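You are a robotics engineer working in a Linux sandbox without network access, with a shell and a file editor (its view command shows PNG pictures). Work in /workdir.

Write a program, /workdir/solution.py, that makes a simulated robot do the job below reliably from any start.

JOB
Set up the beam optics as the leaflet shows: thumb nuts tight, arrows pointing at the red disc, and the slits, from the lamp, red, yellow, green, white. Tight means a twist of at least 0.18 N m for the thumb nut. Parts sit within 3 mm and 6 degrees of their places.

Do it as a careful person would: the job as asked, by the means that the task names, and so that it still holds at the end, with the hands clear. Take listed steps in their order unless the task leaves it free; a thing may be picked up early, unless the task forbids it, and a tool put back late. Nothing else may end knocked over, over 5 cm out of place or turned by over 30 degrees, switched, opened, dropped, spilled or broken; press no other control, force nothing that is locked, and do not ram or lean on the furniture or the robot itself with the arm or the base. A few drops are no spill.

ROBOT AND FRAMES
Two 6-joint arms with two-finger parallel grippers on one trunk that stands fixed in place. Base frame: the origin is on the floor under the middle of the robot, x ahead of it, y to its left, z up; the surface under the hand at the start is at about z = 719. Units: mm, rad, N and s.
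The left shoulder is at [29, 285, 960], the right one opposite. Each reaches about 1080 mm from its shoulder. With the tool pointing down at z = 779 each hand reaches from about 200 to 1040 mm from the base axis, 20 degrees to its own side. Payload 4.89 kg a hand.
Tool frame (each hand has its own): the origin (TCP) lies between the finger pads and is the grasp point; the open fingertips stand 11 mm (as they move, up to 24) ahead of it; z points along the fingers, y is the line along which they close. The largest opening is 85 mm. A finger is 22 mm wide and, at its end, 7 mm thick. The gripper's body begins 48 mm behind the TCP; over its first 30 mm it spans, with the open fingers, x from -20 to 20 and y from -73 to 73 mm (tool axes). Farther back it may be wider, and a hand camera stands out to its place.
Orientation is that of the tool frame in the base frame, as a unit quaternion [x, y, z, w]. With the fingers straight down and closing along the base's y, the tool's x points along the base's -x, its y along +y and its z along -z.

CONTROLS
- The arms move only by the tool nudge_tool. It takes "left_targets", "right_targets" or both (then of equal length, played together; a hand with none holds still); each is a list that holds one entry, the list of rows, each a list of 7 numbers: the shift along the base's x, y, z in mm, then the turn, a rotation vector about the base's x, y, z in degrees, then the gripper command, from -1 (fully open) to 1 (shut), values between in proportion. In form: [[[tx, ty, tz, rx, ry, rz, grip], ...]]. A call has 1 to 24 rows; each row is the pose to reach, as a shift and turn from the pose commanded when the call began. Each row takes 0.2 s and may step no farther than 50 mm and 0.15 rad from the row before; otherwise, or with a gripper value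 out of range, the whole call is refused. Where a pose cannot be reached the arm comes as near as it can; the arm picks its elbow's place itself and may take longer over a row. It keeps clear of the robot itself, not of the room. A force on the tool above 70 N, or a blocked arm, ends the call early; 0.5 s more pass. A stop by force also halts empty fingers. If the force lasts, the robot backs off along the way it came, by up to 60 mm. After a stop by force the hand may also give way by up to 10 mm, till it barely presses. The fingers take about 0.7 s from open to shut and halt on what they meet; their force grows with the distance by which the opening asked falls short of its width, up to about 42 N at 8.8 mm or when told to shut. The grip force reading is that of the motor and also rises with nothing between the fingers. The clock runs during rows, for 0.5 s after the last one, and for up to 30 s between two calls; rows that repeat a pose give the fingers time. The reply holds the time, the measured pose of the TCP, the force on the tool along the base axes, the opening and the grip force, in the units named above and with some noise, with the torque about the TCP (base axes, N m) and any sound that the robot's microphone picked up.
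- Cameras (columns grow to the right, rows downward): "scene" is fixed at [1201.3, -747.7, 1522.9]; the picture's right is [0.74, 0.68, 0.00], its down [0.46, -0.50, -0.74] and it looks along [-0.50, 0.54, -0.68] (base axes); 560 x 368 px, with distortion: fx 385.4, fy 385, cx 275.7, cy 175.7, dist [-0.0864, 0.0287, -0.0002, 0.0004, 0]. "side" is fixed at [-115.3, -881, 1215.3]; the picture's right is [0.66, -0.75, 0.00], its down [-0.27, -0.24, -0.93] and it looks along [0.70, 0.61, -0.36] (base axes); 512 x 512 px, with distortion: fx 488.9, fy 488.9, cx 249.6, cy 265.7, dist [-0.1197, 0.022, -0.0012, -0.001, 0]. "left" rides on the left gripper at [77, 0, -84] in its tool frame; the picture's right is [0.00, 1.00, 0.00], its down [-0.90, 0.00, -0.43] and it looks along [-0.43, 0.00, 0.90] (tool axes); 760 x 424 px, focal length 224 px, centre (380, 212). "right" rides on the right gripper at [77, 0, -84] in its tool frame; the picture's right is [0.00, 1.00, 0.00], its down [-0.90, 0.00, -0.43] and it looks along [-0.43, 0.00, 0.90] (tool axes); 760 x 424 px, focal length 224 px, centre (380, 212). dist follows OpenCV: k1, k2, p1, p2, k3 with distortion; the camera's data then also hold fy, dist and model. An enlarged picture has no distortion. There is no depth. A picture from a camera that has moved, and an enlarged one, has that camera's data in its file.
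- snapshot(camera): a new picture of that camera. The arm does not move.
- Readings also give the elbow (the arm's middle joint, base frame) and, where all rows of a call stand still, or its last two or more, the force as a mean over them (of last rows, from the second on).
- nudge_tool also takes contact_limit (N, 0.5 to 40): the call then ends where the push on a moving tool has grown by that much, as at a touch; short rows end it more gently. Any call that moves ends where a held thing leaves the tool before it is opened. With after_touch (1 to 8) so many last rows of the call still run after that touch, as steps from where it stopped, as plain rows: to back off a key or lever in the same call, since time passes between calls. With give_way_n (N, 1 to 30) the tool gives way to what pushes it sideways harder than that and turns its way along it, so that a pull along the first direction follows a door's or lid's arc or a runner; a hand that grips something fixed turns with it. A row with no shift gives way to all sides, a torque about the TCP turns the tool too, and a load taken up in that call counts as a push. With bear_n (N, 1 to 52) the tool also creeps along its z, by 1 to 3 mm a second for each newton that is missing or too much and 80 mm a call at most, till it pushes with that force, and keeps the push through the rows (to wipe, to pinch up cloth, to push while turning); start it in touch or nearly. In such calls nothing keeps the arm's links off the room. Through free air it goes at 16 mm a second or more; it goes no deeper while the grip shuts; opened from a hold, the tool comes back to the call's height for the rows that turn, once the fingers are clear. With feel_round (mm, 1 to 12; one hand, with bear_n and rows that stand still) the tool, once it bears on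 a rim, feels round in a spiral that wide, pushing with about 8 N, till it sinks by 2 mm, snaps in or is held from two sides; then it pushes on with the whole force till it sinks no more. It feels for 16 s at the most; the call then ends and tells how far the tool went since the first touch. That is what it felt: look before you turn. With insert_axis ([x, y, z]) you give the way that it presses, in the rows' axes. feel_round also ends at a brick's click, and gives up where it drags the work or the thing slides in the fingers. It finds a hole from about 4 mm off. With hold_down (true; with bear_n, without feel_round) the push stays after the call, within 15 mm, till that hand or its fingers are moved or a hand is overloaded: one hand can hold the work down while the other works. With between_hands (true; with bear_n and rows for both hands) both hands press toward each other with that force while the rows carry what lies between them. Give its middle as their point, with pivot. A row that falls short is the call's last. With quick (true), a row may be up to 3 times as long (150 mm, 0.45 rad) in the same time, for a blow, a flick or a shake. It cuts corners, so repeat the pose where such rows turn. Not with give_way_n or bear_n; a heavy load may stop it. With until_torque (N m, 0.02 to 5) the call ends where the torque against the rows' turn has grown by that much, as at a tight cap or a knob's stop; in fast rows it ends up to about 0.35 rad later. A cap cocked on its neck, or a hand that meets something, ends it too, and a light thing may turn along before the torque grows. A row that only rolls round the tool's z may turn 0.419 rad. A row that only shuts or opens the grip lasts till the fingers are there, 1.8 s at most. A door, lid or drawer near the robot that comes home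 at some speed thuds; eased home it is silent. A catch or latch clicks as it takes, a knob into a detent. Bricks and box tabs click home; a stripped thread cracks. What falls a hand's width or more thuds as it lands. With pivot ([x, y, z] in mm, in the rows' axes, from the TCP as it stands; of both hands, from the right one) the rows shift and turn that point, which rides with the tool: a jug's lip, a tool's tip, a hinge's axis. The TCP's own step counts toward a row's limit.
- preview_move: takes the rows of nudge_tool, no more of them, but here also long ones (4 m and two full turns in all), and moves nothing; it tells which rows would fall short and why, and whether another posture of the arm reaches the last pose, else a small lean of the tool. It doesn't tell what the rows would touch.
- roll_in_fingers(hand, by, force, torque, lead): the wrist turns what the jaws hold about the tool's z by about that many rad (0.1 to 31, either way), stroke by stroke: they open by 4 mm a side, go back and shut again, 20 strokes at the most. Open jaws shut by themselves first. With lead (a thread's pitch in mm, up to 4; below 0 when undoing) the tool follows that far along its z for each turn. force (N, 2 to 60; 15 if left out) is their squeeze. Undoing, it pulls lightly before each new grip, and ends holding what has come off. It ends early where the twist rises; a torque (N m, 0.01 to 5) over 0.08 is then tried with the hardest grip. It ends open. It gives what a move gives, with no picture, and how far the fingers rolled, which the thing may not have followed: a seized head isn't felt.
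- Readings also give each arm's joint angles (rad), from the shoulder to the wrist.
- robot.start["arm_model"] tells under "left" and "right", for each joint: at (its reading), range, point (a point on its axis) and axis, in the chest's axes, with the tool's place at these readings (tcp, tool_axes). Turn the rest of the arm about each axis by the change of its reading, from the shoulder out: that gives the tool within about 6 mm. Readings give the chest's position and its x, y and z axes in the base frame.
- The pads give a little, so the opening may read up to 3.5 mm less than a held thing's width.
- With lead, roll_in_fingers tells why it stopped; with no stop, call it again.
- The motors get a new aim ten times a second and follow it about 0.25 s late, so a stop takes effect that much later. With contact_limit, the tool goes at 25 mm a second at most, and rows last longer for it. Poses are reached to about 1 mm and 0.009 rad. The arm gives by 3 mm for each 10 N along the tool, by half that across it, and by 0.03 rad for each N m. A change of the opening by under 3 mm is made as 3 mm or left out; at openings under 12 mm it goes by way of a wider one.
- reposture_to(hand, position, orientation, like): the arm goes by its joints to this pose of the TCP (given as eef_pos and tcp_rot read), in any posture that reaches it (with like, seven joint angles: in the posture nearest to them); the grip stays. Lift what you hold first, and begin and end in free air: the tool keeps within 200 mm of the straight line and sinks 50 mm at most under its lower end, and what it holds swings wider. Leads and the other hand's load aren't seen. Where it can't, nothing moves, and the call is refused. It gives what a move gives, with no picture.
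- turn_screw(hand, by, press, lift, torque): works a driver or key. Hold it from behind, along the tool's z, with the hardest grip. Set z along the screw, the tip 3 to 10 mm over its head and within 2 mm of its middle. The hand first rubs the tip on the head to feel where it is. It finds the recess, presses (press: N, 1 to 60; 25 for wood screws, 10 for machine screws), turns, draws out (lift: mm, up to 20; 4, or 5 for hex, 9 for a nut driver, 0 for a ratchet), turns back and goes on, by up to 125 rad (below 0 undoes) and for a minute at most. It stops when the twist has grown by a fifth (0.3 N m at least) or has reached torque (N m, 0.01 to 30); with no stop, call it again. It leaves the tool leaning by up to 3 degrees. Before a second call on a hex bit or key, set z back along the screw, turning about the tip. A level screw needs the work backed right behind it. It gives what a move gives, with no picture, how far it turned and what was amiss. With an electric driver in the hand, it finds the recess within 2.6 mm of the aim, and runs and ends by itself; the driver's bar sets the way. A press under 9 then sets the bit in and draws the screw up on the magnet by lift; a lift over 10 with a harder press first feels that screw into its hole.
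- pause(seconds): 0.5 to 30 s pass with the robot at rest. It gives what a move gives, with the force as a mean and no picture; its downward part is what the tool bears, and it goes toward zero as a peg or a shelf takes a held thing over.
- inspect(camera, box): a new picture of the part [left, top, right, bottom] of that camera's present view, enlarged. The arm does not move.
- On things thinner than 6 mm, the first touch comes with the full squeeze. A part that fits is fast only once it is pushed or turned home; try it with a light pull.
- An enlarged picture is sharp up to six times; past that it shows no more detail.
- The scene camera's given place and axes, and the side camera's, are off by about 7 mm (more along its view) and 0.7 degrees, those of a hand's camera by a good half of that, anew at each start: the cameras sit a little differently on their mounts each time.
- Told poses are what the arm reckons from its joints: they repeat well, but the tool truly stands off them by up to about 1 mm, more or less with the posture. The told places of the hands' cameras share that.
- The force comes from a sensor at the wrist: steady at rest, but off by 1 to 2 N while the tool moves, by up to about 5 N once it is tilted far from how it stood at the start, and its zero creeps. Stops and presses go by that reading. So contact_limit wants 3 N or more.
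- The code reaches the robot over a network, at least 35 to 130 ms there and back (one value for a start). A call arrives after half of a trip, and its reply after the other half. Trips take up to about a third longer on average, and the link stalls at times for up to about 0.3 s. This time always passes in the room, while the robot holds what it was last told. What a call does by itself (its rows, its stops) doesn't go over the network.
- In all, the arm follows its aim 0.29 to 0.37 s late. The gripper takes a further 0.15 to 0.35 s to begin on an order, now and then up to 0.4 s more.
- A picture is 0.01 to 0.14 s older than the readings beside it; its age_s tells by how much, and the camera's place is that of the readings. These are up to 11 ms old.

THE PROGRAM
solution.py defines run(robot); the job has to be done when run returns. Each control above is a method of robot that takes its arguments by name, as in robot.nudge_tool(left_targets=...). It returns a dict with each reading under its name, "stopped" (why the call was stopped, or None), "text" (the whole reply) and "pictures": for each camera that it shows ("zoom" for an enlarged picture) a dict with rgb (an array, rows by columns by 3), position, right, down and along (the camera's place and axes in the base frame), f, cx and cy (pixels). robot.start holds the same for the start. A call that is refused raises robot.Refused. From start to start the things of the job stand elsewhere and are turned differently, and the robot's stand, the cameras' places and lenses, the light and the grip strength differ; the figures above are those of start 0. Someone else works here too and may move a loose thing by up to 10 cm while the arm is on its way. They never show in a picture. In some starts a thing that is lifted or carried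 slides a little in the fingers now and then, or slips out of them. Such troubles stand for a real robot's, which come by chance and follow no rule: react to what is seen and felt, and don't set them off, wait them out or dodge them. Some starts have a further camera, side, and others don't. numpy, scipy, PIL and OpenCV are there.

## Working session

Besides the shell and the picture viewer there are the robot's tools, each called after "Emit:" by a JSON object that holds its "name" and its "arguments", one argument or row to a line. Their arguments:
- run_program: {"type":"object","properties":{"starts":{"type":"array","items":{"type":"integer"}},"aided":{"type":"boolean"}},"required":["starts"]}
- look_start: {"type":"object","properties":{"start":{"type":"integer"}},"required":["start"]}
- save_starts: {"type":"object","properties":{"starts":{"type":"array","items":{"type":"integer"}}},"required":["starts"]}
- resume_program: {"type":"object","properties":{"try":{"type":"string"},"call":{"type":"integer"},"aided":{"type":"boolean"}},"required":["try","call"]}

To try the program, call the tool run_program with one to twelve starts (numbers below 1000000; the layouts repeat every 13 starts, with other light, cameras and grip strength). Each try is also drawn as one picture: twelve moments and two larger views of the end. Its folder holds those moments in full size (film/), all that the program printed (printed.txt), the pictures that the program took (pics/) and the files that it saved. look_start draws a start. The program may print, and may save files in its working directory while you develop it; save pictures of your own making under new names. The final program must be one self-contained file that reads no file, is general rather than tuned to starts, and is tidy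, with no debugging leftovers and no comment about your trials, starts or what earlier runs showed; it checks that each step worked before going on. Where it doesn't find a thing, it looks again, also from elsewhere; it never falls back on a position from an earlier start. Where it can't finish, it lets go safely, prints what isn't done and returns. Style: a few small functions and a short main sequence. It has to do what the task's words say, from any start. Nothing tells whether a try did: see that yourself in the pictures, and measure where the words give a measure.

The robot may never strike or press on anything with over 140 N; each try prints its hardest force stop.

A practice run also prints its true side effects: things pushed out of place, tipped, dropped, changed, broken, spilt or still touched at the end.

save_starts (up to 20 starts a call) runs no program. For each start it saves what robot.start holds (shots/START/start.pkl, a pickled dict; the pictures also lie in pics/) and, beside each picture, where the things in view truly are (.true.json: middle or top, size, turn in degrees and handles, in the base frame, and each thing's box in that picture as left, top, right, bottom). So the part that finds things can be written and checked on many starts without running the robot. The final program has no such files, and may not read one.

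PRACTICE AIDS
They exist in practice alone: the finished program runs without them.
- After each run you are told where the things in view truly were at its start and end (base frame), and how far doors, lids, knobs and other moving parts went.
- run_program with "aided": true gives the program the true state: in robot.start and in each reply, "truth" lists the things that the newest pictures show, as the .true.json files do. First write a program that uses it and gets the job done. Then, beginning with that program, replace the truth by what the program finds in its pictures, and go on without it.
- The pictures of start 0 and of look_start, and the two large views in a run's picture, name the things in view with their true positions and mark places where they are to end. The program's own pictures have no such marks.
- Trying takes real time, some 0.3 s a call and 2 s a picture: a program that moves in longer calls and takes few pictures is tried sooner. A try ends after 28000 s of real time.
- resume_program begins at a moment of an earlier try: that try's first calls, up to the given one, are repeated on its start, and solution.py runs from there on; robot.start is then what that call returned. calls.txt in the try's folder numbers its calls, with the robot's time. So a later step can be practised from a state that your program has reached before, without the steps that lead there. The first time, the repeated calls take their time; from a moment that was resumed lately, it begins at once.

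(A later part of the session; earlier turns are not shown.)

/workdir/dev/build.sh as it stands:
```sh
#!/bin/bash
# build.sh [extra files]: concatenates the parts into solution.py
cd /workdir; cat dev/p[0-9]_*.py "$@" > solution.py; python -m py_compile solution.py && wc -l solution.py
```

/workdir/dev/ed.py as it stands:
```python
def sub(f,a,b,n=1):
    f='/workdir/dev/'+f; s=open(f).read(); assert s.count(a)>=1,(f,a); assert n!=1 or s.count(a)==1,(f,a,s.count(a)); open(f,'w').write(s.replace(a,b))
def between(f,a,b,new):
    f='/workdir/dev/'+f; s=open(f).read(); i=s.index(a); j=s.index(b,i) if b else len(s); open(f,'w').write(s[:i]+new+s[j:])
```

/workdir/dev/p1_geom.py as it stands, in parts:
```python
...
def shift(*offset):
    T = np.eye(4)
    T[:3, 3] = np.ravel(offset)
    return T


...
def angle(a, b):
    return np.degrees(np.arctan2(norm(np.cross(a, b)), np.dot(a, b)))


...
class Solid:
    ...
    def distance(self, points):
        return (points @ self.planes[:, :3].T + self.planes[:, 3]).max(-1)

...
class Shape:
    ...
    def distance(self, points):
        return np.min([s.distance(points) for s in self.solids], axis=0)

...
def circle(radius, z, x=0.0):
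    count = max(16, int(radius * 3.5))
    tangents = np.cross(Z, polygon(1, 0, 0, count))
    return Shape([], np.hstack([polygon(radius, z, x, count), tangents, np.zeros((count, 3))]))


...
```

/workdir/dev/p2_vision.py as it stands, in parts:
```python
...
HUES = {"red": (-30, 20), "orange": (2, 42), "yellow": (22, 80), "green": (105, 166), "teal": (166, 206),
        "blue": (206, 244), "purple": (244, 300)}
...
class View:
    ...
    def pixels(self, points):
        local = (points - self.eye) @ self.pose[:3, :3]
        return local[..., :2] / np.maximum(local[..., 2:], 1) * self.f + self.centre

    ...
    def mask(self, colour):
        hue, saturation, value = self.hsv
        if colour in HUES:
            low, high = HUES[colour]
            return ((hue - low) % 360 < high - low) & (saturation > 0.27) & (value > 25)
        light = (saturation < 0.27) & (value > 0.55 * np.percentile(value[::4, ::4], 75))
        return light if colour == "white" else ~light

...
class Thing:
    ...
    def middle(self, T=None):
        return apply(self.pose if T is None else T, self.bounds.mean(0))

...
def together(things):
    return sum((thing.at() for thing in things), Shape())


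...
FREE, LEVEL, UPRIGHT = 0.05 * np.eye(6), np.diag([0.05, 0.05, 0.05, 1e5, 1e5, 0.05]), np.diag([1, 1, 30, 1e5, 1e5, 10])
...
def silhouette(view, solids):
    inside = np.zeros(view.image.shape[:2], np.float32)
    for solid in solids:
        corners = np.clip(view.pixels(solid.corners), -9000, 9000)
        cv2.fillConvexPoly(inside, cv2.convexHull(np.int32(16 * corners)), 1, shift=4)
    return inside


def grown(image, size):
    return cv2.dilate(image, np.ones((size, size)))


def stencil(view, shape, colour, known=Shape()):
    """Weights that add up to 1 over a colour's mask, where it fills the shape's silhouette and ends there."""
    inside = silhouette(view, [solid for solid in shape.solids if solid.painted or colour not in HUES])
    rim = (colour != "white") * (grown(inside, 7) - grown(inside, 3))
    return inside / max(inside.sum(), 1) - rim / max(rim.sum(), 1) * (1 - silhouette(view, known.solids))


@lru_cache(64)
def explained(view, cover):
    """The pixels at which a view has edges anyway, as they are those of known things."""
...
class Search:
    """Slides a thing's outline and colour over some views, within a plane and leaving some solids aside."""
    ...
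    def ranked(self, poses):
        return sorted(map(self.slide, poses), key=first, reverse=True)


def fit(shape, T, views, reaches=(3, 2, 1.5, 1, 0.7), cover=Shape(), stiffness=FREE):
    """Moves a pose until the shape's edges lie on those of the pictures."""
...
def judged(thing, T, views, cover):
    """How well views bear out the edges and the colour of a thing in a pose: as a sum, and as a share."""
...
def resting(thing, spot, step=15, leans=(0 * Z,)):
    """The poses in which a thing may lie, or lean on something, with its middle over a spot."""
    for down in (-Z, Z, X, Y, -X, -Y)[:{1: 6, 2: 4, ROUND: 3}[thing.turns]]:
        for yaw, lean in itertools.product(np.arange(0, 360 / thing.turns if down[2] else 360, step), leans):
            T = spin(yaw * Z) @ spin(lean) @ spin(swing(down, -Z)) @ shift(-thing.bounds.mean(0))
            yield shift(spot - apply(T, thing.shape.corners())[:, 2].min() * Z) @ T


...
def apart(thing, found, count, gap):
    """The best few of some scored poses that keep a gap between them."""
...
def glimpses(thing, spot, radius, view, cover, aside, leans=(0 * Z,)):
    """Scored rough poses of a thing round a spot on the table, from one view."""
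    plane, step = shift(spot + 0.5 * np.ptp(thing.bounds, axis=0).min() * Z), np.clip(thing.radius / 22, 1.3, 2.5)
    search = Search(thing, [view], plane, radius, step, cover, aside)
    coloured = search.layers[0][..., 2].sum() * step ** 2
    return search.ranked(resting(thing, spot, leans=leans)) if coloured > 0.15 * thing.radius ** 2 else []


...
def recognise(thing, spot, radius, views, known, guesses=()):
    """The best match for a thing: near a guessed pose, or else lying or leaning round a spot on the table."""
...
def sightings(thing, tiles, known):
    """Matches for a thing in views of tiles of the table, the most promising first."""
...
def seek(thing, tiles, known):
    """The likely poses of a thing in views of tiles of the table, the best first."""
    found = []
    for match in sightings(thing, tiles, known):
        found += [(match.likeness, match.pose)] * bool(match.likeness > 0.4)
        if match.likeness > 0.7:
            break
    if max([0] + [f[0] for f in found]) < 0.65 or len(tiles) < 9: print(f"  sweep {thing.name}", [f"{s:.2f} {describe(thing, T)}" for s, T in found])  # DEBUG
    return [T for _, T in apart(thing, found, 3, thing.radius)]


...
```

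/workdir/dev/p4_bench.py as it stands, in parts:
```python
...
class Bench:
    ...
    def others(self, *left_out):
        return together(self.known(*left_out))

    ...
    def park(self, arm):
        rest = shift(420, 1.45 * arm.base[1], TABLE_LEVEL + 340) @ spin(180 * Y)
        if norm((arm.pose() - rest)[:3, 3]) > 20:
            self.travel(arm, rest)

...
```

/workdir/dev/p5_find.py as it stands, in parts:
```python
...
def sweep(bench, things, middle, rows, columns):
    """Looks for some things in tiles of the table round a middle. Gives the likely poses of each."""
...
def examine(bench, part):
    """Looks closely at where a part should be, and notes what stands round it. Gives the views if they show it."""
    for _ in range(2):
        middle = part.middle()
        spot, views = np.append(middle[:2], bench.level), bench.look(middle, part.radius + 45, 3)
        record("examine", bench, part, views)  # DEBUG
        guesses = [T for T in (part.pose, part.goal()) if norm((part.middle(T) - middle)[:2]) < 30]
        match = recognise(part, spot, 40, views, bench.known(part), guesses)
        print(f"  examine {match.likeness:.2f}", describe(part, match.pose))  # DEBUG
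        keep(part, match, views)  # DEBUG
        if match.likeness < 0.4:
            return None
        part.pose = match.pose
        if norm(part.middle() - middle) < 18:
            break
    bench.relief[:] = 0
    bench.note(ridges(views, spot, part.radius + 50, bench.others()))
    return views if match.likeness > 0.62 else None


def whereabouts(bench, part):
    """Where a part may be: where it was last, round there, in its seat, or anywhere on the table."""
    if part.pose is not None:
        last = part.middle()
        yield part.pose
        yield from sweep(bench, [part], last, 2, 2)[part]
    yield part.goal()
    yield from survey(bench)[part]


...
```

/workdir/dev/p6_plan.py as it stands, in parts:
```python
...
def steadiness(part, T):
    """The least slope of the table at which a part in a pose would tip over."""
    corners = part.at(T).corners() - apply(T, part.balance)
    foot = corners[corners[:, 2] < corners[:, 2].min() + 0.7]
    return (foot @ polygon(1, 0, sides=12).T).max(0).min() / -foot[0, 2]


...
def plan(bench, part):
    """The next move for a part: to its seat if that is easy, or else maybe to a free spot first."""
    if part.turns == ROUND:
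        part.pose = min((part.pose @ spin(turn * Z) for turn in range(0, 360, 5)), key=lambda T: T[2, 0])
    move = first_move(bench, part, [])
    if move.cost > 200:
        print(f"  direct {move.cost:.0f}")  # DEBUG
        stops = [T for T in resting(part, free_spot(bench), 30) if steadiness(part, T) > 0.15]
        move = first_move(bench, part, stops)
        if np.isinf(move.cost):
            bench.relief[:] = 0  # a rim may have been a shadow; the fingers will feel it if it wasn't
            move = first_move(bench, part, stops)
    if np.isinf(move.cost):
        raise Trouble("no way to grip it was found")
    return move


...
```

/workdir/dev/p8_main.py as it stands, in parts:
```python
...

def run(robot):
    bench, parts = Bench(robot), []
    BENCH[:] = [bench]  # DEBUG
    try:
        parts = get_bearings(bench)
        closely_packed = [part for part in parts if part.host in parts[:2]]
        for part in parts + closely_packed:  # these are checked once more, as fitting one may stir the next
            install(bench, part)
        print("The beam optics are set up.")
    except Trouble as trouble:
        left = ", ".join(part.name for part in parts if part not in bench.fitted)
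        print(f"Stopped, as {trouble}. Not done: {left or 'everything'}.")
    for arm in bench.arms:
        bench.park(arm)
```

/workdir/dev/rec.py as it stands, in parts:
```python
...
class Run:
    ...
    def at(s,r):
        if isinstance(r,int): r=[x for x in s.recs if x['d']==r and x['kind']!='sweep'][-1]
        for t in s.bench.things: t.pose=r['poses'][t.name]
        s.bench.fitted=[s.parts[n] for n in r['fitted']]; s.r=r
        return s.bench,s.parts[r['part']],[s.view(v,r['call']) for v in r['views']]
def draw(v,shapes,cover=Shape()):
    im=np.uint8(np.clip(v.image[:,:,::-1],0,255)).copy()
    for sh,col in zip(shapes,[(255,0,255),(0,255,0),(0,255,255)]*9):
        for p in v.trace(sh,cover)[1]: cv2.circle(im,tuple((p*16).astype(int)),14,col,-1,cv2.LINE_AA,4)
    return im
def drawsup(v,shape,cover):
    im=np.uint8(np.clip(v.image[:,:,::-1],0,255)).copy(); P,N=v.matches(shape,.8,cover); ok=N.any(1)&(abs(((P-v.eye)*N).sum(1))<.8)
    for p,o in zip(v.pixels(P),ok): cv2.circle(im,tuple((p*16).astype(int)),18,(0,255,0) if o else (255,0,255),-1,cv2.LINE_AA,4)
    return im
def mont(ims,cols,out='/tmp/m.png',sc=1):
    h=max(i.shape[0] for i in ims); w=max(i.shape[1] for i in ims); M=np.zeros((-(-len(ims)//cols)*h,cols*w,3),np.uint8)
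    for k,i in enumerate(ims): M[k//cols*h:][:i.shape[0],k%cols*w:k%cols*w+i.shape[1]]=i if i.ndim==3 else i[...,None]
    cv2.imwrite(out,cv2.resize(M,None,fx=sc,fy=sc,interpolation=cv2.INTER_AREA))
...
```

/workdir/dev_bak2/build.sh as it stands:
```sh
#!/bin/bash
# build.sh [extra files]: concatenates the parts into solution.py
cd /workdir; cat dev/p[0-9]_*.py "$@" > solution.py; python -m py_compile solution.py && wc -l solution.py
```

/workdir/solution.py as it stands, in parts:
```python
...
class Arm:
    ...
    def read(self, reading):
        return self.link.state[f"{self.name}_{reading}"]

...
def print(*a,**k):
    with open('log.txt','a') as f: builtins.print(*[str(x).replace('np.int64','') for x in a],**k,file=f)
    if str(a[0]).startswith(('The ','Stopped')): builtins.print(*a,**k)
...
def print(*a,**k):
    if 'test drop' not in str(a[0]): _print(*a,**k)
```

```bash
cd /workdir && cat > dev/final.sh <<'EOF'
#!/bin/bash
cd /workdir; cat dev/p[0-9]_*.py | grep -v '# DEBUG' > solution.py; python -m py_compile solution.py && wc -l solution.py
EOF
chmod +x dev/final.sh
python - <<'EOF'
exec(open('/workdir/dev/ed.py').read())
sub('p2_vision.py','@lru_cache(64)\ndef explained','@lru_cache(4)\ndef explained')
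sub('p6_plan.py','steadiness(part, T) > 0.15','steadiness(part, T) > 0.12')
EOF
dev/final.sh
cat > /tmp/t1.py <<'EOF'
exec(open('/workdir/dev/rec.py').read())
R=Run('020_start74')
b=R.bench
for p in R.parts.values():
    print(p.name,sorted({round(steadiness(p,T),3) for T in resting(p,np.array([500,0,700.]),30)}))
for tag in ('020_start74','020_start66','020_start67','020_start71'):
    R=Run(tag)
    print(tag,[(i,r['d'],r['part'],len(r['views'])) for i,r in enumerate(R.recs) if r['kind']=='sweep'])
EOF
python /tmp/t1.py; ls runs | tail -30
```

```text
1512 solution.py
blue housing [np.float64(-0.109), np.float64(0.398), np.float64(0.789), np.float64(0.847), np.float64(1.181)]
orange housing [np.float64(-0.109), np.float64(0.398), np.float64(0.789), np.float64(0.847), np.float64(1.181)]
thumb nut of the blue housing [np.float64(0.195), np.float64(0.682), np.float64(1.336)]
thumb nut of the orange housing [np.float64(0.195), np.float64(0.682), np.float64(1.336)]
collimator of the blue housing [np.float64(0.363), np.float64(0.411), np.float64(0.667), np.float64(1.5)]
collimator of the orange housing [np.float64(0.363), np.float64(0.411), np.float64(0.667), np.float64(1.5)]
red slit card [np.float64(0.043), np.float64(0.309), np.float64(0.386), np.float64(0.522)]
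yellow slit card [np.float64(0.043), np.float64(0.309), np.float64(0.386), np.float64(0.522)]
white slit card [np.float64(0.043), np.float64(0.309), np.float64(0.386), np.float64(0.522)]
green slit card [np.float64(0.043), np.float64(0.309), np.float64(0.386), np.float64(0.522)]
lamp [np.float64(0.594), np.float64(0.619), np.float64(0.909), np.float64(1.1)]
sensor [np.float64(0.594), np.float64(0.619), np.float64(0.909), np.float64(1.1)]
sample table [np.float64(0.195), np.float64(0.431), np.float64(3.72)]
red disc [np.float64(0.175), np.float64(3.199), np.float64(5.869)]
020_start74 [(0, 1, 'red disc', 27), (14, 12, 'thumb nut of the blue housing', 4), (32, 29, 'collimator of the blue housing', 4), (51, 45, 'yellow slit card', 4), (56, 49, 'red disc', 27), (69, 59, 'green slit card', 4), (71, 60, 'red disc', 28), (73, 61, 'red disc', 27), (112, 95, 'green slit card', 26), (114, 96, 'green slit card', 27)]
020_start66 [(0, 1, 'red disc', 26), (62, 59, 'green slit card', 4), (64, 60, 'red disc', 28), (76, 72, 'lamp', 4)]
020_start67 [(0, 1, 'red disc', 27), (52, 48, 'yellow slit card', 4), (60, 54, 'white slit card', 4), (65, 58, 'red disc', 28), (71, 63, 'red disc', 28), (77, 68, 'green slit card', 4), (117, 102, 'white slit card', 28), (122, 106, 'white slit card', 27)]
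020_start71 [(0, 1, 'red disc', 27), (45, 41, 'yellow slit card', 4), (52, 46, 'white slit card', 4), (55, 48, 'white slit card', 4), (87, 76, 'sample table', 4), (94, 83, 'sample table', 3)]
016_start50
017_start44
017_start45
017_start46
017_start50
018_start53
018_start54
018_start55
018_start56
018_start59
018_start60
018_start61
018_start62
018_start64
019_start55
019_start57
019_start58
019_start59
019_start61
019_start62
019_start63
019_start65
020_start66
020_start67
020_start69
020_start70
020_start71
020_start73
020_start74
020_start77
```

```bash
cd /workdir && cat > /tmp/t2.py <<'EOF'
exec(open('/workdir/dev/rec.py').read())
ims=[]
for tag,i,name,P in (('020_start74',69,'green slit card',(793,75,747)),('020_start66',62,'green slit card',None),('020_start67',60,'white slit card',(640,-17,727))):
    R=Run(tag); r=R.recs[i]; b,p,views=R.at(r); p=R.parts[name]
    if P is None:
        P=[x for x in R.recs[i:] if x['kind']=='examine' and x['part']==name]
        for x in P: print(x['d'],p.middle(x['poses'][name]).round(),angle(x['poses'][name][:3,2],Z))
        P=p.middle(P[1]['poses'][name])
    P=np.array(P,float)
    print(tag,b.level,np.round(r['spots']))
    for v in views:
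        im=draw(v,[]); u=v.pixels(P).astype(int); cv2.circle(im,tuple(u),35,(0,0,255),1); ims.append(im[:,130:630])
mont(ims,4,sc=.9)
EOF
python /tmp/t2.py
```

```text
020_start74 720.6139237573603 [[704. -85. 721.]
 [904. -85. 721.]
 [904. 115. 721.]
 [704. 115. 721.]]
59 [886.  63. 778.] 0.00018048191940073306
60 [831. -40. 746.] 179.40321567204325
62 [546.   1. 739.] 179.61879068697775
64 [520. 140. 728.] 90.04985444947464
67 [886.  63. 785.] 0.1178102708528202
101 [886.  64. 778.] 0.00035440995727017776
020_start66 712.5034491087449 [[643. -14. 713.]
 [843. -14. 713.]
 [843. 186. 713.]
 [643. 186. 713.]]
020_start67 711.3052438177374 [[ 581. -370.  711.]
 [ 781. -370.  711.]
 [ 781. -170.  711.]
 [ 581. -170.  711.]]
```

View /tmp/m.png

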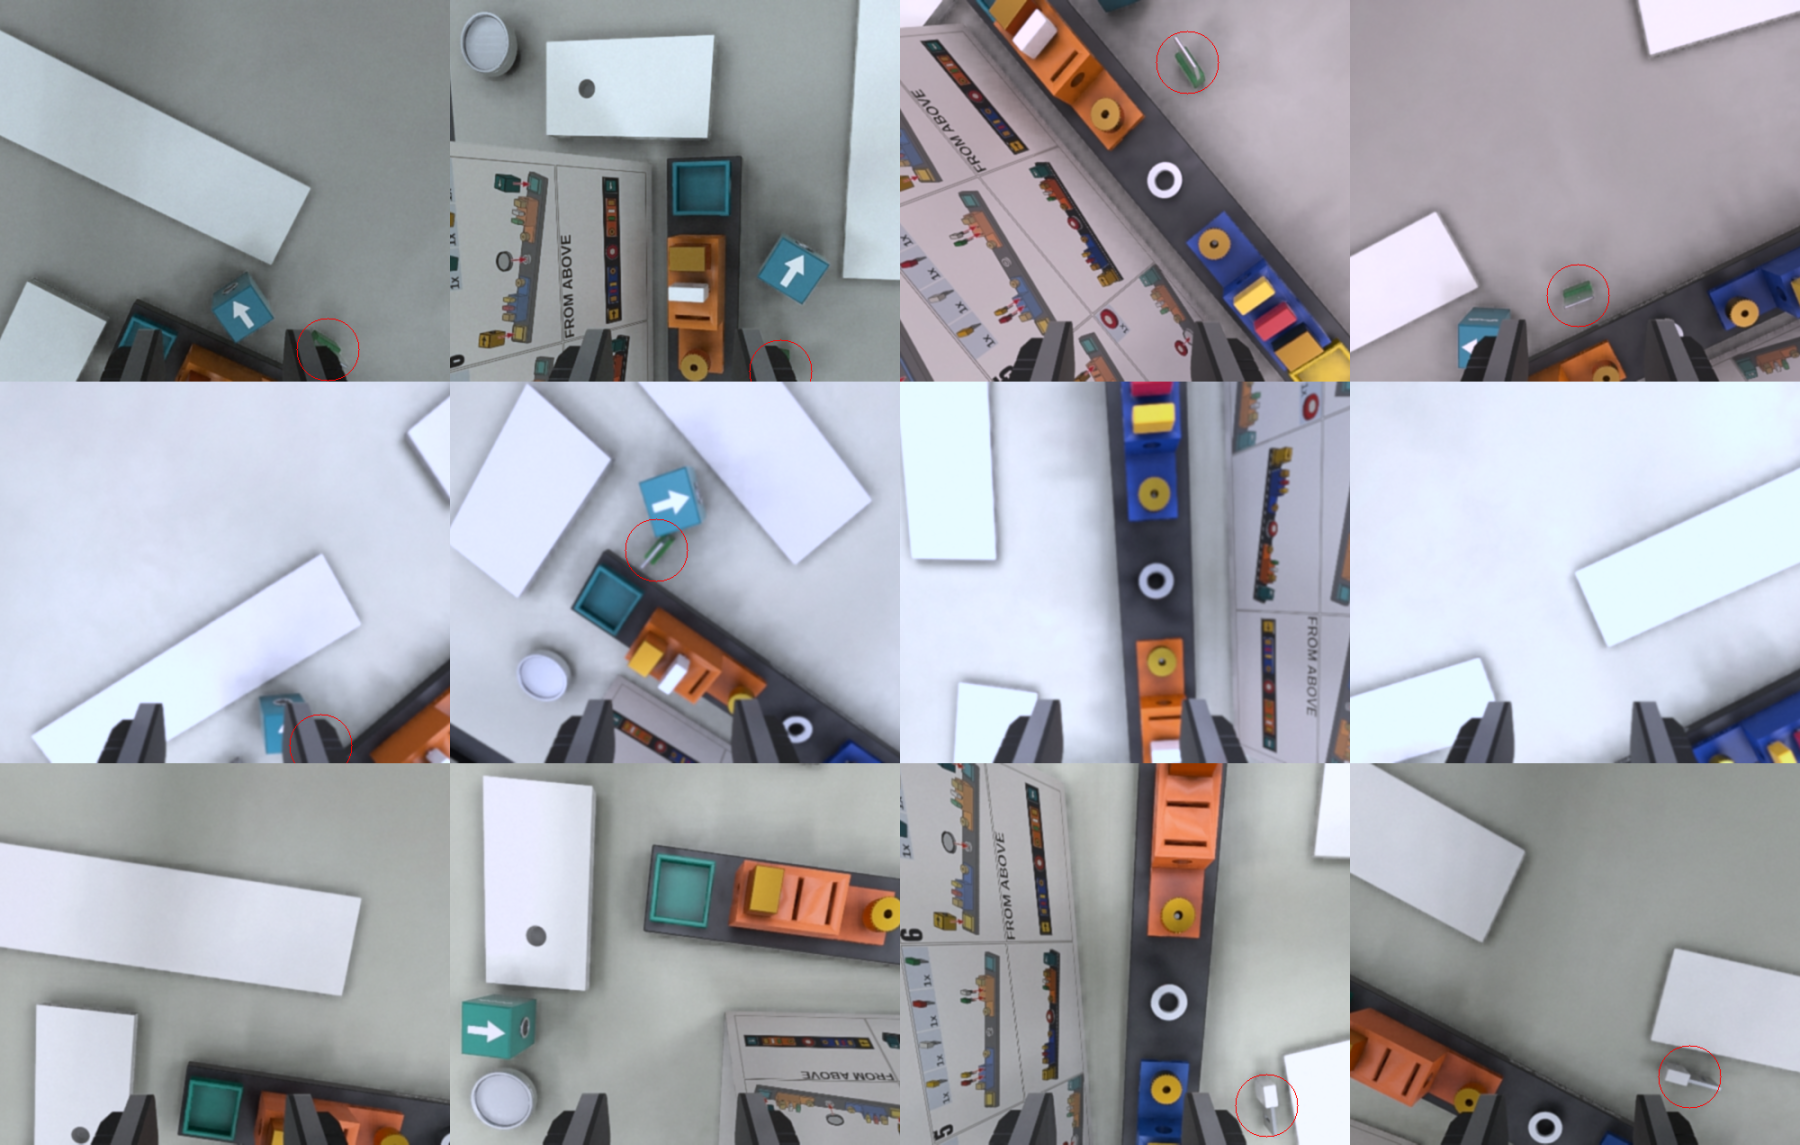

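```bash
cd /workdir && cat > /tmp/t3.py <<'EOF'
exec(open('/workdir/dev/rec.py').read())
ims=[]
for tag,i,name,P in (('020_start74',69,'green slit card',(793,75,747)),('020_start66',62,'green slit card',(831,-40,740)),('020_start67',65,'white slit card',(640,-17,727))):
    R=Run(tag); r=R.recs[i]; b,p,views=R.at(r); p=R.parts[name]; P=np.array(P,float); p.pose=None
    known=b.known(); cover=together(known)
    for spot,v in zip(r['spots'],views):
        if abs(spot-P)[:2].max()>125: continue
        plane, step = shift(spot + 0.5 * np.ptp(p.bounds, axis=0).min() * Z), np.clip(p.radius / 22, 1.3, 2.5)
        s=Search(p,[v],plane,120,step,cover,cover)
        print(tag,spot.round(),'coloured',s.layers[0][...,2].sum()*step**2,0.15*p.radius**2)
        g=s.ranked(resting(p,spot))
        sh=[]
        for sc,T in apart(p,g,4,3):
            T2=fit(p.shape,T,[v],(3,2,1),cover,3*FREE); sh.append(p.at(T2))
            print('   ',round(sc,2),p.middle(T).round(),round(angle(T[:3,2],Z)),round(judged(p,T2,[v],cover).likeness,2),p.middle(T2).round())
        near=[(round(sc,2),p.middle(T).round(),round(angle(T[:3,2],Z))) for sc,T in g if norm(p.middle(T)-P)<10][:3]; print('   near',near)
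        u=v.pixels(P).astype(int); 
        for im in (draw(v,sh[:1]),np.dstack([np.uint8(v.mask(p.colour)*255)]*3)):
            im=cv2.copyMakeBorder(im,70,70,70,70,0); ims.append(cv2.resize(im[u[1]:u[1]+140,u[0]:u[0]+140],None,fx=2.5,fy=2.5))
    t=time.time(); print([(round(m.likeness,2),None if m.pose is None else p.middle(m.pose).round()) for m in sightings(p,list(zip(r['spots'],views)),known)],time.time()-t)
mont(ims,4)
EOF
python /tmp/t3.py
```

```text
020_start74 [904. 115. 721.] coloured 121.19511409173239 129.39360710382016
    0.6 [792.  77. 746.] 180 0.06 [791.  76. 746.]
    0.58 [788.  81. 746.] 0 0.0 [788.  81. 746.]
    0.42 [785.  69. 735.] 90 0.0 [785.  69. 735.]
    0.41 [792.  68. 735.] 90 0.03 [792.  67. 735.]
   near [(0.6, array([792.,  77., 746.]), 180), (0.6, array([792.,  76., 746.]), 180), (0.58, array([788.,  81., 746.]), 0)]
020_start74 [704. 115. 721.] coloured 147.9293304354969 129.39360710382016
    0.66 [813.  -0. 746.] 180 0.0 [813.  -0. 746.]
    0.64 [796.  73. 746.] 180 0.1 [796.  74. 746.]
    0.6 [809.   1. 746.] 180 0.0 [809.   1. 746.]
    0.57 [791.  73. 746.] 0 0.03 [790.  75. 746.]
   near [(0.64, array([796.,  73., 746.]), 180), (0.63, array([797.,  72., 746.]), 0), (0.6, array([795.,  73., 746.]), 180)]
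[(np.float64(0.24), array([793.,  75., 748.])), (0, None), (0, None)] 7.694855451583862
020_start66 [843. -14. 713.] coloured 143.47371954492476 133.54092357642998
    0.68 [830. -41. 738.] 180 0.2 [832. -40. 739.]
    0.5 [725.  68. 727.] 90 0.0 [725.  69. 727.]
    0.46 [820. -43. 738.] 0 0.0 [820. -44. 738.]
    0.44 [827. -43. 727.] 90 0.01 [829. -41. 727.]
   near [(0.68, array([830., -41., 738.]), 180), (0.62, array([831., -40., 738.]), 180), (0.52, array([831., -43., 738.]), 180)]
[(np.float64(0.24), array([832., -40., 736.])), (0, None), (np.float64(0.25), array([832., -40., 736.])), (0, None), (np.float64(0.19), array([839., -41., 737.]))] 17.572599172592163
020_start67 [713.  19. 711.] coloured 64473.1595968664 154.0734492012015
    1.09 [635. -19. 727.] 90 0.46 [635. -18. 726.]
    1.06 [603. -72. 739.] 180 0.27 [604. -71. 738.]
    1.06 [633.  -6. 739.] 180 0.14 [634.  -4. 739.]
    1.05 [604.  23. 739.] 180 0.23 [605.  23. 739.]
   near [(1.09, array([635., -19., 727.]), 90), (0.93, array([635., -19., 727.]), 90)]
[(np.float64(0.57), array([ 656., -740.,  737.])), (np.float64(0.3), array([ 736., -739.,  762.])), (np.float64(0.37), array([521., -30., 739.])), (np.float64(0.44), array([657., 230., 736.])), (np.float64(0.45), array([ 677., -706.,  737.])), (np.float64(0.38), array([ 608., -689.,  748.])), (np.float64(0.43), array([ 609., -670.,  784.])), (np.float64(0.42), array([807., 265., 754.]))] 115.4258644580841
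```

View /tmp/m.png

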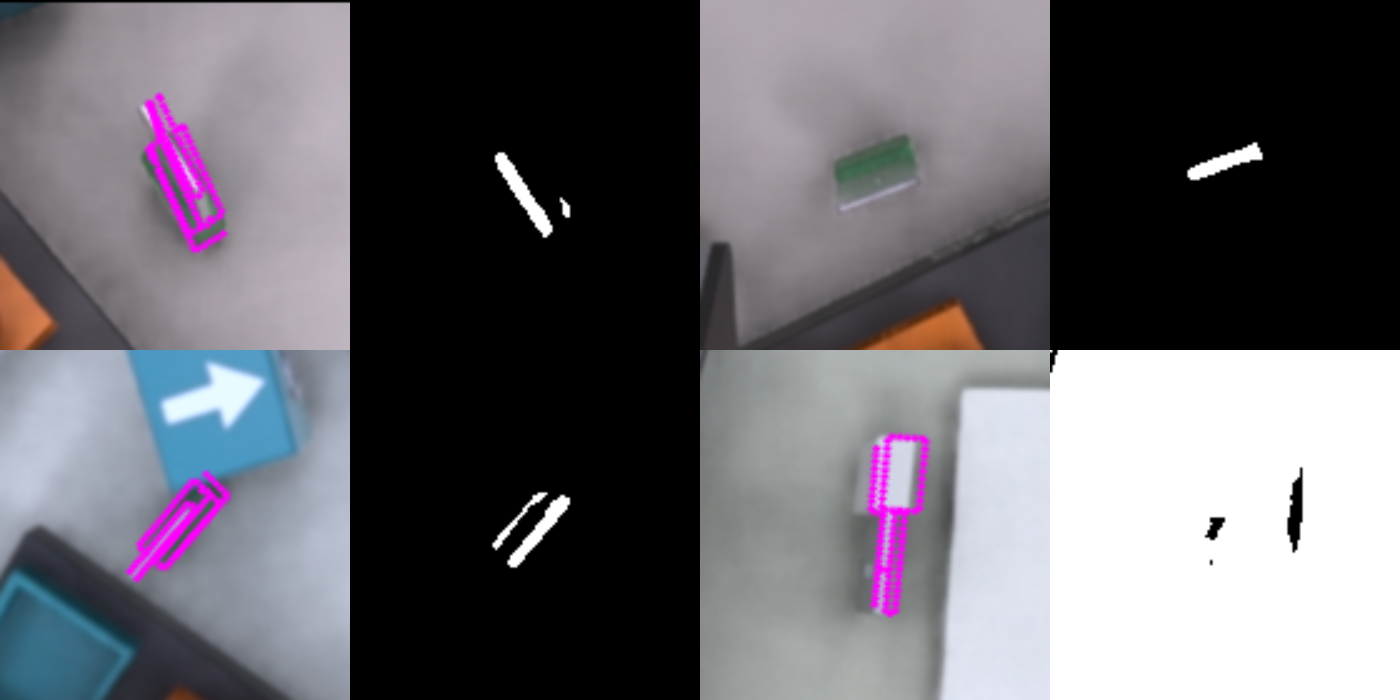

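```bash
cd /workdir && python - <<'EOF'
exec(open('/workdir/dev/ed.py').read())
sub('p2_vision.py','''    inside = silhouette(view, [solid for solid in shape.solids if solid.painted or colour not in HUES])
    rim = (colour != "white") * (grown(inside, 7) - grown(inside, 3))
''','''    bare = [solid for solid in shape.solids if colour in HUES and not solid.painted]
    inside = silhouette(view, [solid for solid in shape.solids if solid not in bare])
    rim = (colour != "white") * (grown(inside, 7) - grown(inside, 3))
    inside *= 1 - 0.9 * silhouette(view, bare)
''')
sub('p2_vision.py','coloured > 0.15 * thing.radius ** 2','coloured > 0.08 * thing.radius ** 2')
sub('p2_vision.py','bool(match.likeness > 0.4)','bool(match.likeness > 0.2)')
sub('p5_find.py','''        yield from sweep(bench, [part], last, 2, 2)[part]
''','''        for count in (2, 3):
            yield from sweep(bench, [part], last, count, count)[part]
''')
EOF
python /tmp/t3.py | grep -v "^  "
cat > /tmp/t4.py <<'EOF'
exec(open('/workdir/dev/rec.py').read())
ims=[]
for tag,d in (('020_start66',60),('020_start66',62),('020_start71',79)):
    R=Run(tag); r=[x for x in R.recs if x['d']==d and x['kind']=='examine'][0]; b,p,views=R.at(r); m=p.middle(); spot=np.append(m[:2],b.level)
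    M=recognise(p,spot,40,views,b.known(p),[p.pose]); print(tag,d,M.likeness,p.middle(M.pose),np.percentile(b.others(p).distance(p.at(M.pose).edges[:,:3]),[0,10,25,50,100]))
    ims+=[drawsup(v,p.at(M.pose),b.others(p))[:,168:592] for v in views]
mont(ims,3)
EOF
python /tmp/t4.py; grep -n -A12 "^green" runs/020_start66/log.txt | head -30
```

```text
020_start74 [904. 115. 721.] coloured 121.19511409173239 129.39360710382016
020_start74 [704. 115. 721.] coloured 147.9293304354969 129.39360710382016
[(np.float64(0.36), array([793.,  75., 748.])), (0, None), (0, None), (0, None), (0, None), (np.float64(0.3), array([793.,  76., 748.])), (0, None)] 35.915340423583984
020_start66 [843. -14. 713.] coloured 143.47371954492476 133.54092357642998
[(np.float64(0.47), array([831., -40., 736.])), (0, None), (np.float64(0.46), array([832., -40., 737.])), (0, None), (np.float64(0.41), array([831., -40., 742.]))] 36.547935962677
020_start67 [713.  19. 711.] coloured 64473.1595968664 154.0734492012015
[(np.float64(0.57), array([ 656., -740.,  737.])), (np.float64(0.3), array([ 736., -739.,  762.])), (np.float64(0.37), array([521., -30., 739.])), (np.float64(0.44), array([657., 230., 736.])), (np.float64(0.45), array([ 677., -706.,  737.])), (np.float64(0.38), array([ 608., -689.,  748.])), (np.float64(0.43), array([ 609., -670.,  784.])), (np.float64(0.42), array([807., 265., 754.]))] 113.84745192527771
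020_start66 60 0.8283378746594006 [831.74 -39.67 739.34] [ 1.69  5.05  8.25 14.2  22.38]
020_start66 62 0.8515981735159818 [546.46   0.83 739.02] [210.34 211.08 214.61 216.49 222.47]
020_start71 79 0.5905096660808435 [967.83 289.88 770.05] [ 6.16 10.06 13.28 18.24 34.03]
106:green slit card 1222.6 468
107-  examine 0.91 d55 [ 932. -367.  719.] tilt 90
108-  direct inf
109-  take right STAGE cost 254 w 29 lean 0/0 like 0.84 [-0.1 -0.1 -0. ]
110-  examine 0.89 d57 [546.  -1. 719.] tilt 90
111-  take left cost 140 w 29 lean 45/45 like 0.85 [-0.2  0.1  0. ]
112-  lost stopped in row 18 (left hand): the held thing left the tool; the commanded pose is now the measured one 18.5 18.72624028527751
113-The green slit card: it slipped out of the fingers.
114-  examine 0.00 d58 [778.  40. 742.] tilt 26
115-  sweep green slit card []
116-  examine 0.00 d59 [886.  66. 782.] tilt 2
117-  sweep green slit card ['0.49 d60 [831. -40. 746.] tilt 179', '0.47 d60 [830. -40. 743.] tilt 177', '0.45 d60 [832. -40. 739.] tilt 180']
118-  examine 0.65 d60 [832. -40. 739.] tilt 180
--
207:green slit card 2416.6 814
208-  examine 0.81 d101 [886.  63. 778.] tilt 0
209-  seated? [-0.3 -0.3  0. ] 0.2 [1315, 1468, [-0.1, 0.1, -0.1], -0.0]
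210-The beam optics are set up.
211-  real 3431 cpu 815
```

View /tmp/m.png

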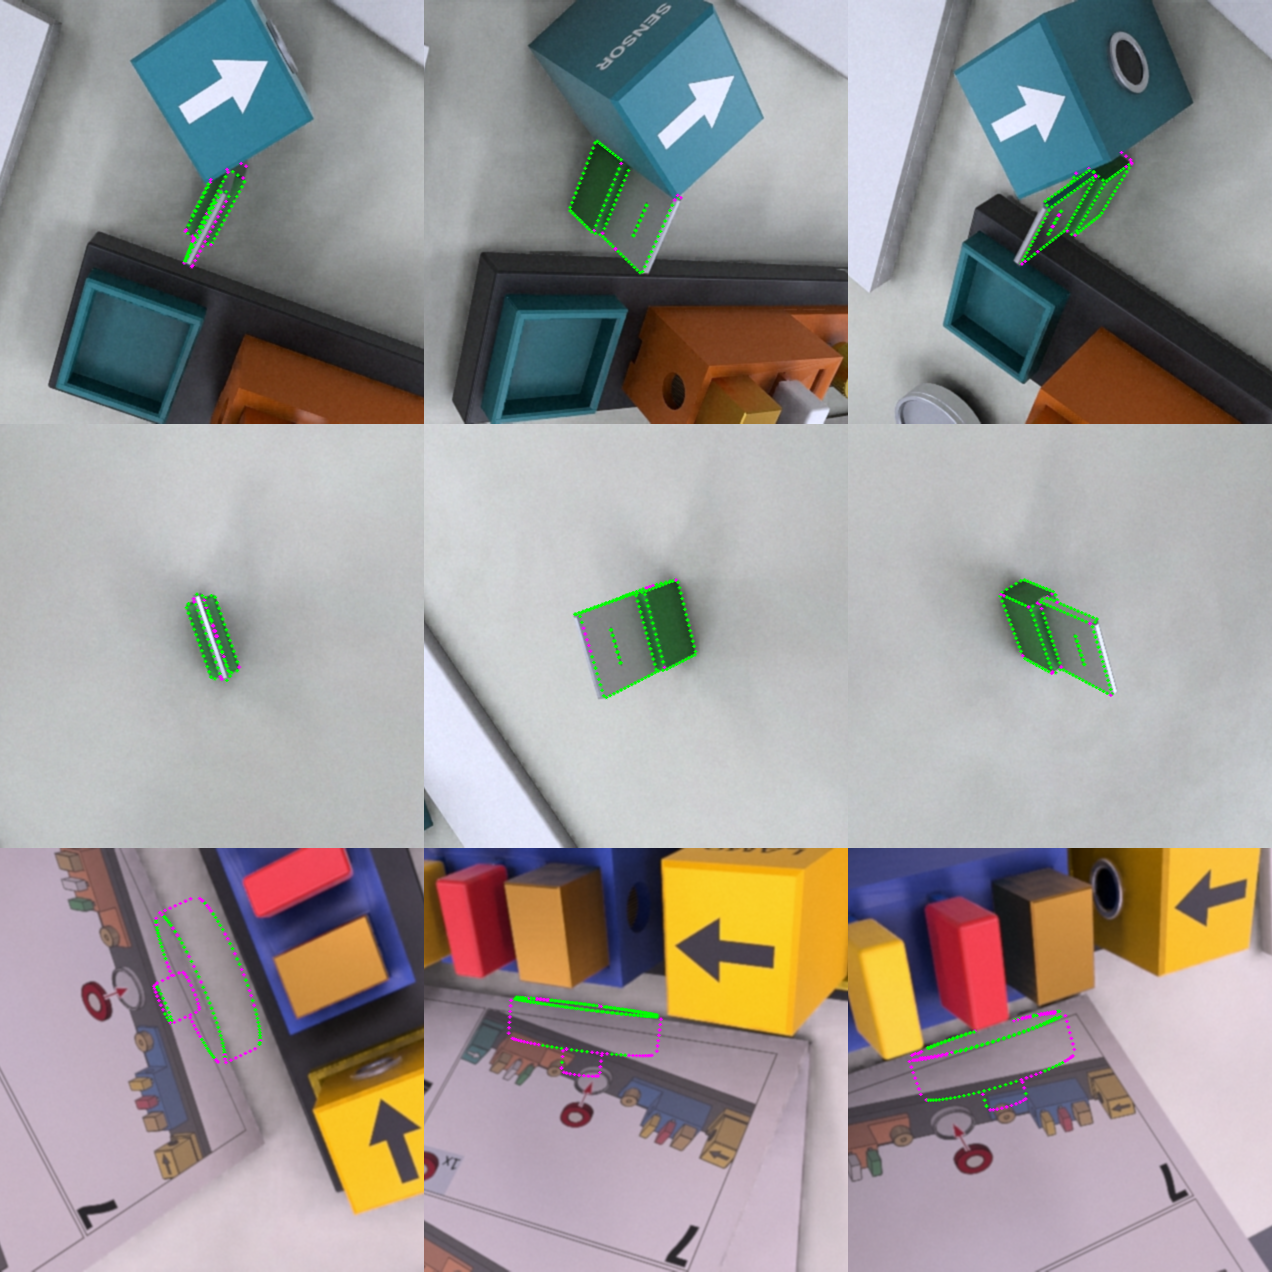

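```bash
cd /workdir && for d in runs/019* runs/020*; do awk -v d=$(basename $d) '!/^ /&&!/^The/{p=$1" "$2} /examine 0\.(5[5-9]|6|7[0-2])/{print d,p,$0}' $d/log.txt; done | sort -k5 | cut -c1-110
```

```text
019_start62 thumb nut   examine 0.55 d28 [908. -33. 776.] tilt 78
019_start55 yellow slit   examine 0.55 d71 [875.  36. 799.] tilt 84
019_start61 white slit   examine 0.55 d78 [908. 102. 752.] tilt 25
019_start61 white slit   examine 0.60 d75 [935.  67. 733.] tilt 97
020_start71 sample table   examine 0.60 d78 [972. 313. 773.] tilt 110
019_start65 collimator of   examine 0.62 d36 [831.  88. 754.] tilt 95
020_start71 sample table   examine 0.62 d79 [965. 291. 775.] tilt 113
020_start66 green slit   examine 0.65 d60 [832. -40. 739.] tilt 180
020_start69 collimator of   examine 0.66 d25 [780.  41. 780.] tilt 1
019_start57 green slit   examine 0.67 d98 [825. -57. 747.] tilt 179
019_start59 thumb nut   examine 0.68 d18 [761.  56. 727.] tilt 90
020_start77 green slit   examine 0.69 d125 [950. -24. 745.] tilt 164
019_start61 white slit   examine 0.69 d73 [934.  68. 732.] tilt 97
019_start63 thumb nut   examine 0.71 d19 [770. -59. 734.] tilt 91
020_start77 green slit   examine 0.71 d85 [950. -23. 746.] tilt 164
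019_start62 thumb nut   examine 0.72 d27 [909. -33. 776.] tilt 78
020_start73 collimator of   examine 0.72 d30 [899.  76. 787.] tilt 0
```

```bash
cd /workdir && python - <<'EOF'
exec(open('/workdir/dev/ed.py').read())
sub('p5_find.py','match.likeness > 0.62','match.likeness > 0.64')
sub('p8_main.py','''    for arm in bench.arms:
        bench.park(arm)
''','''    stand_back(bench)
''')
sub('p8_main.py','''def run(robot):''','''def stand_back(bench):
    for arm in bench.arms:
        try:
            bench.park(arm)
        except Trouble as trouble:
            print(f"On its way back, {trouble}.")


def run(robot):''')
EOF
dev/build.sh dev/debug.py; df -h /workdir | tail -1; free -m | head -2
```

```text
1585 solution.py
/dev/vda        252G  6.9G   75G   9% /
               total        used        free      shared  buff/cache   available
Mem:            3984         374        3446          13         401        3609
```

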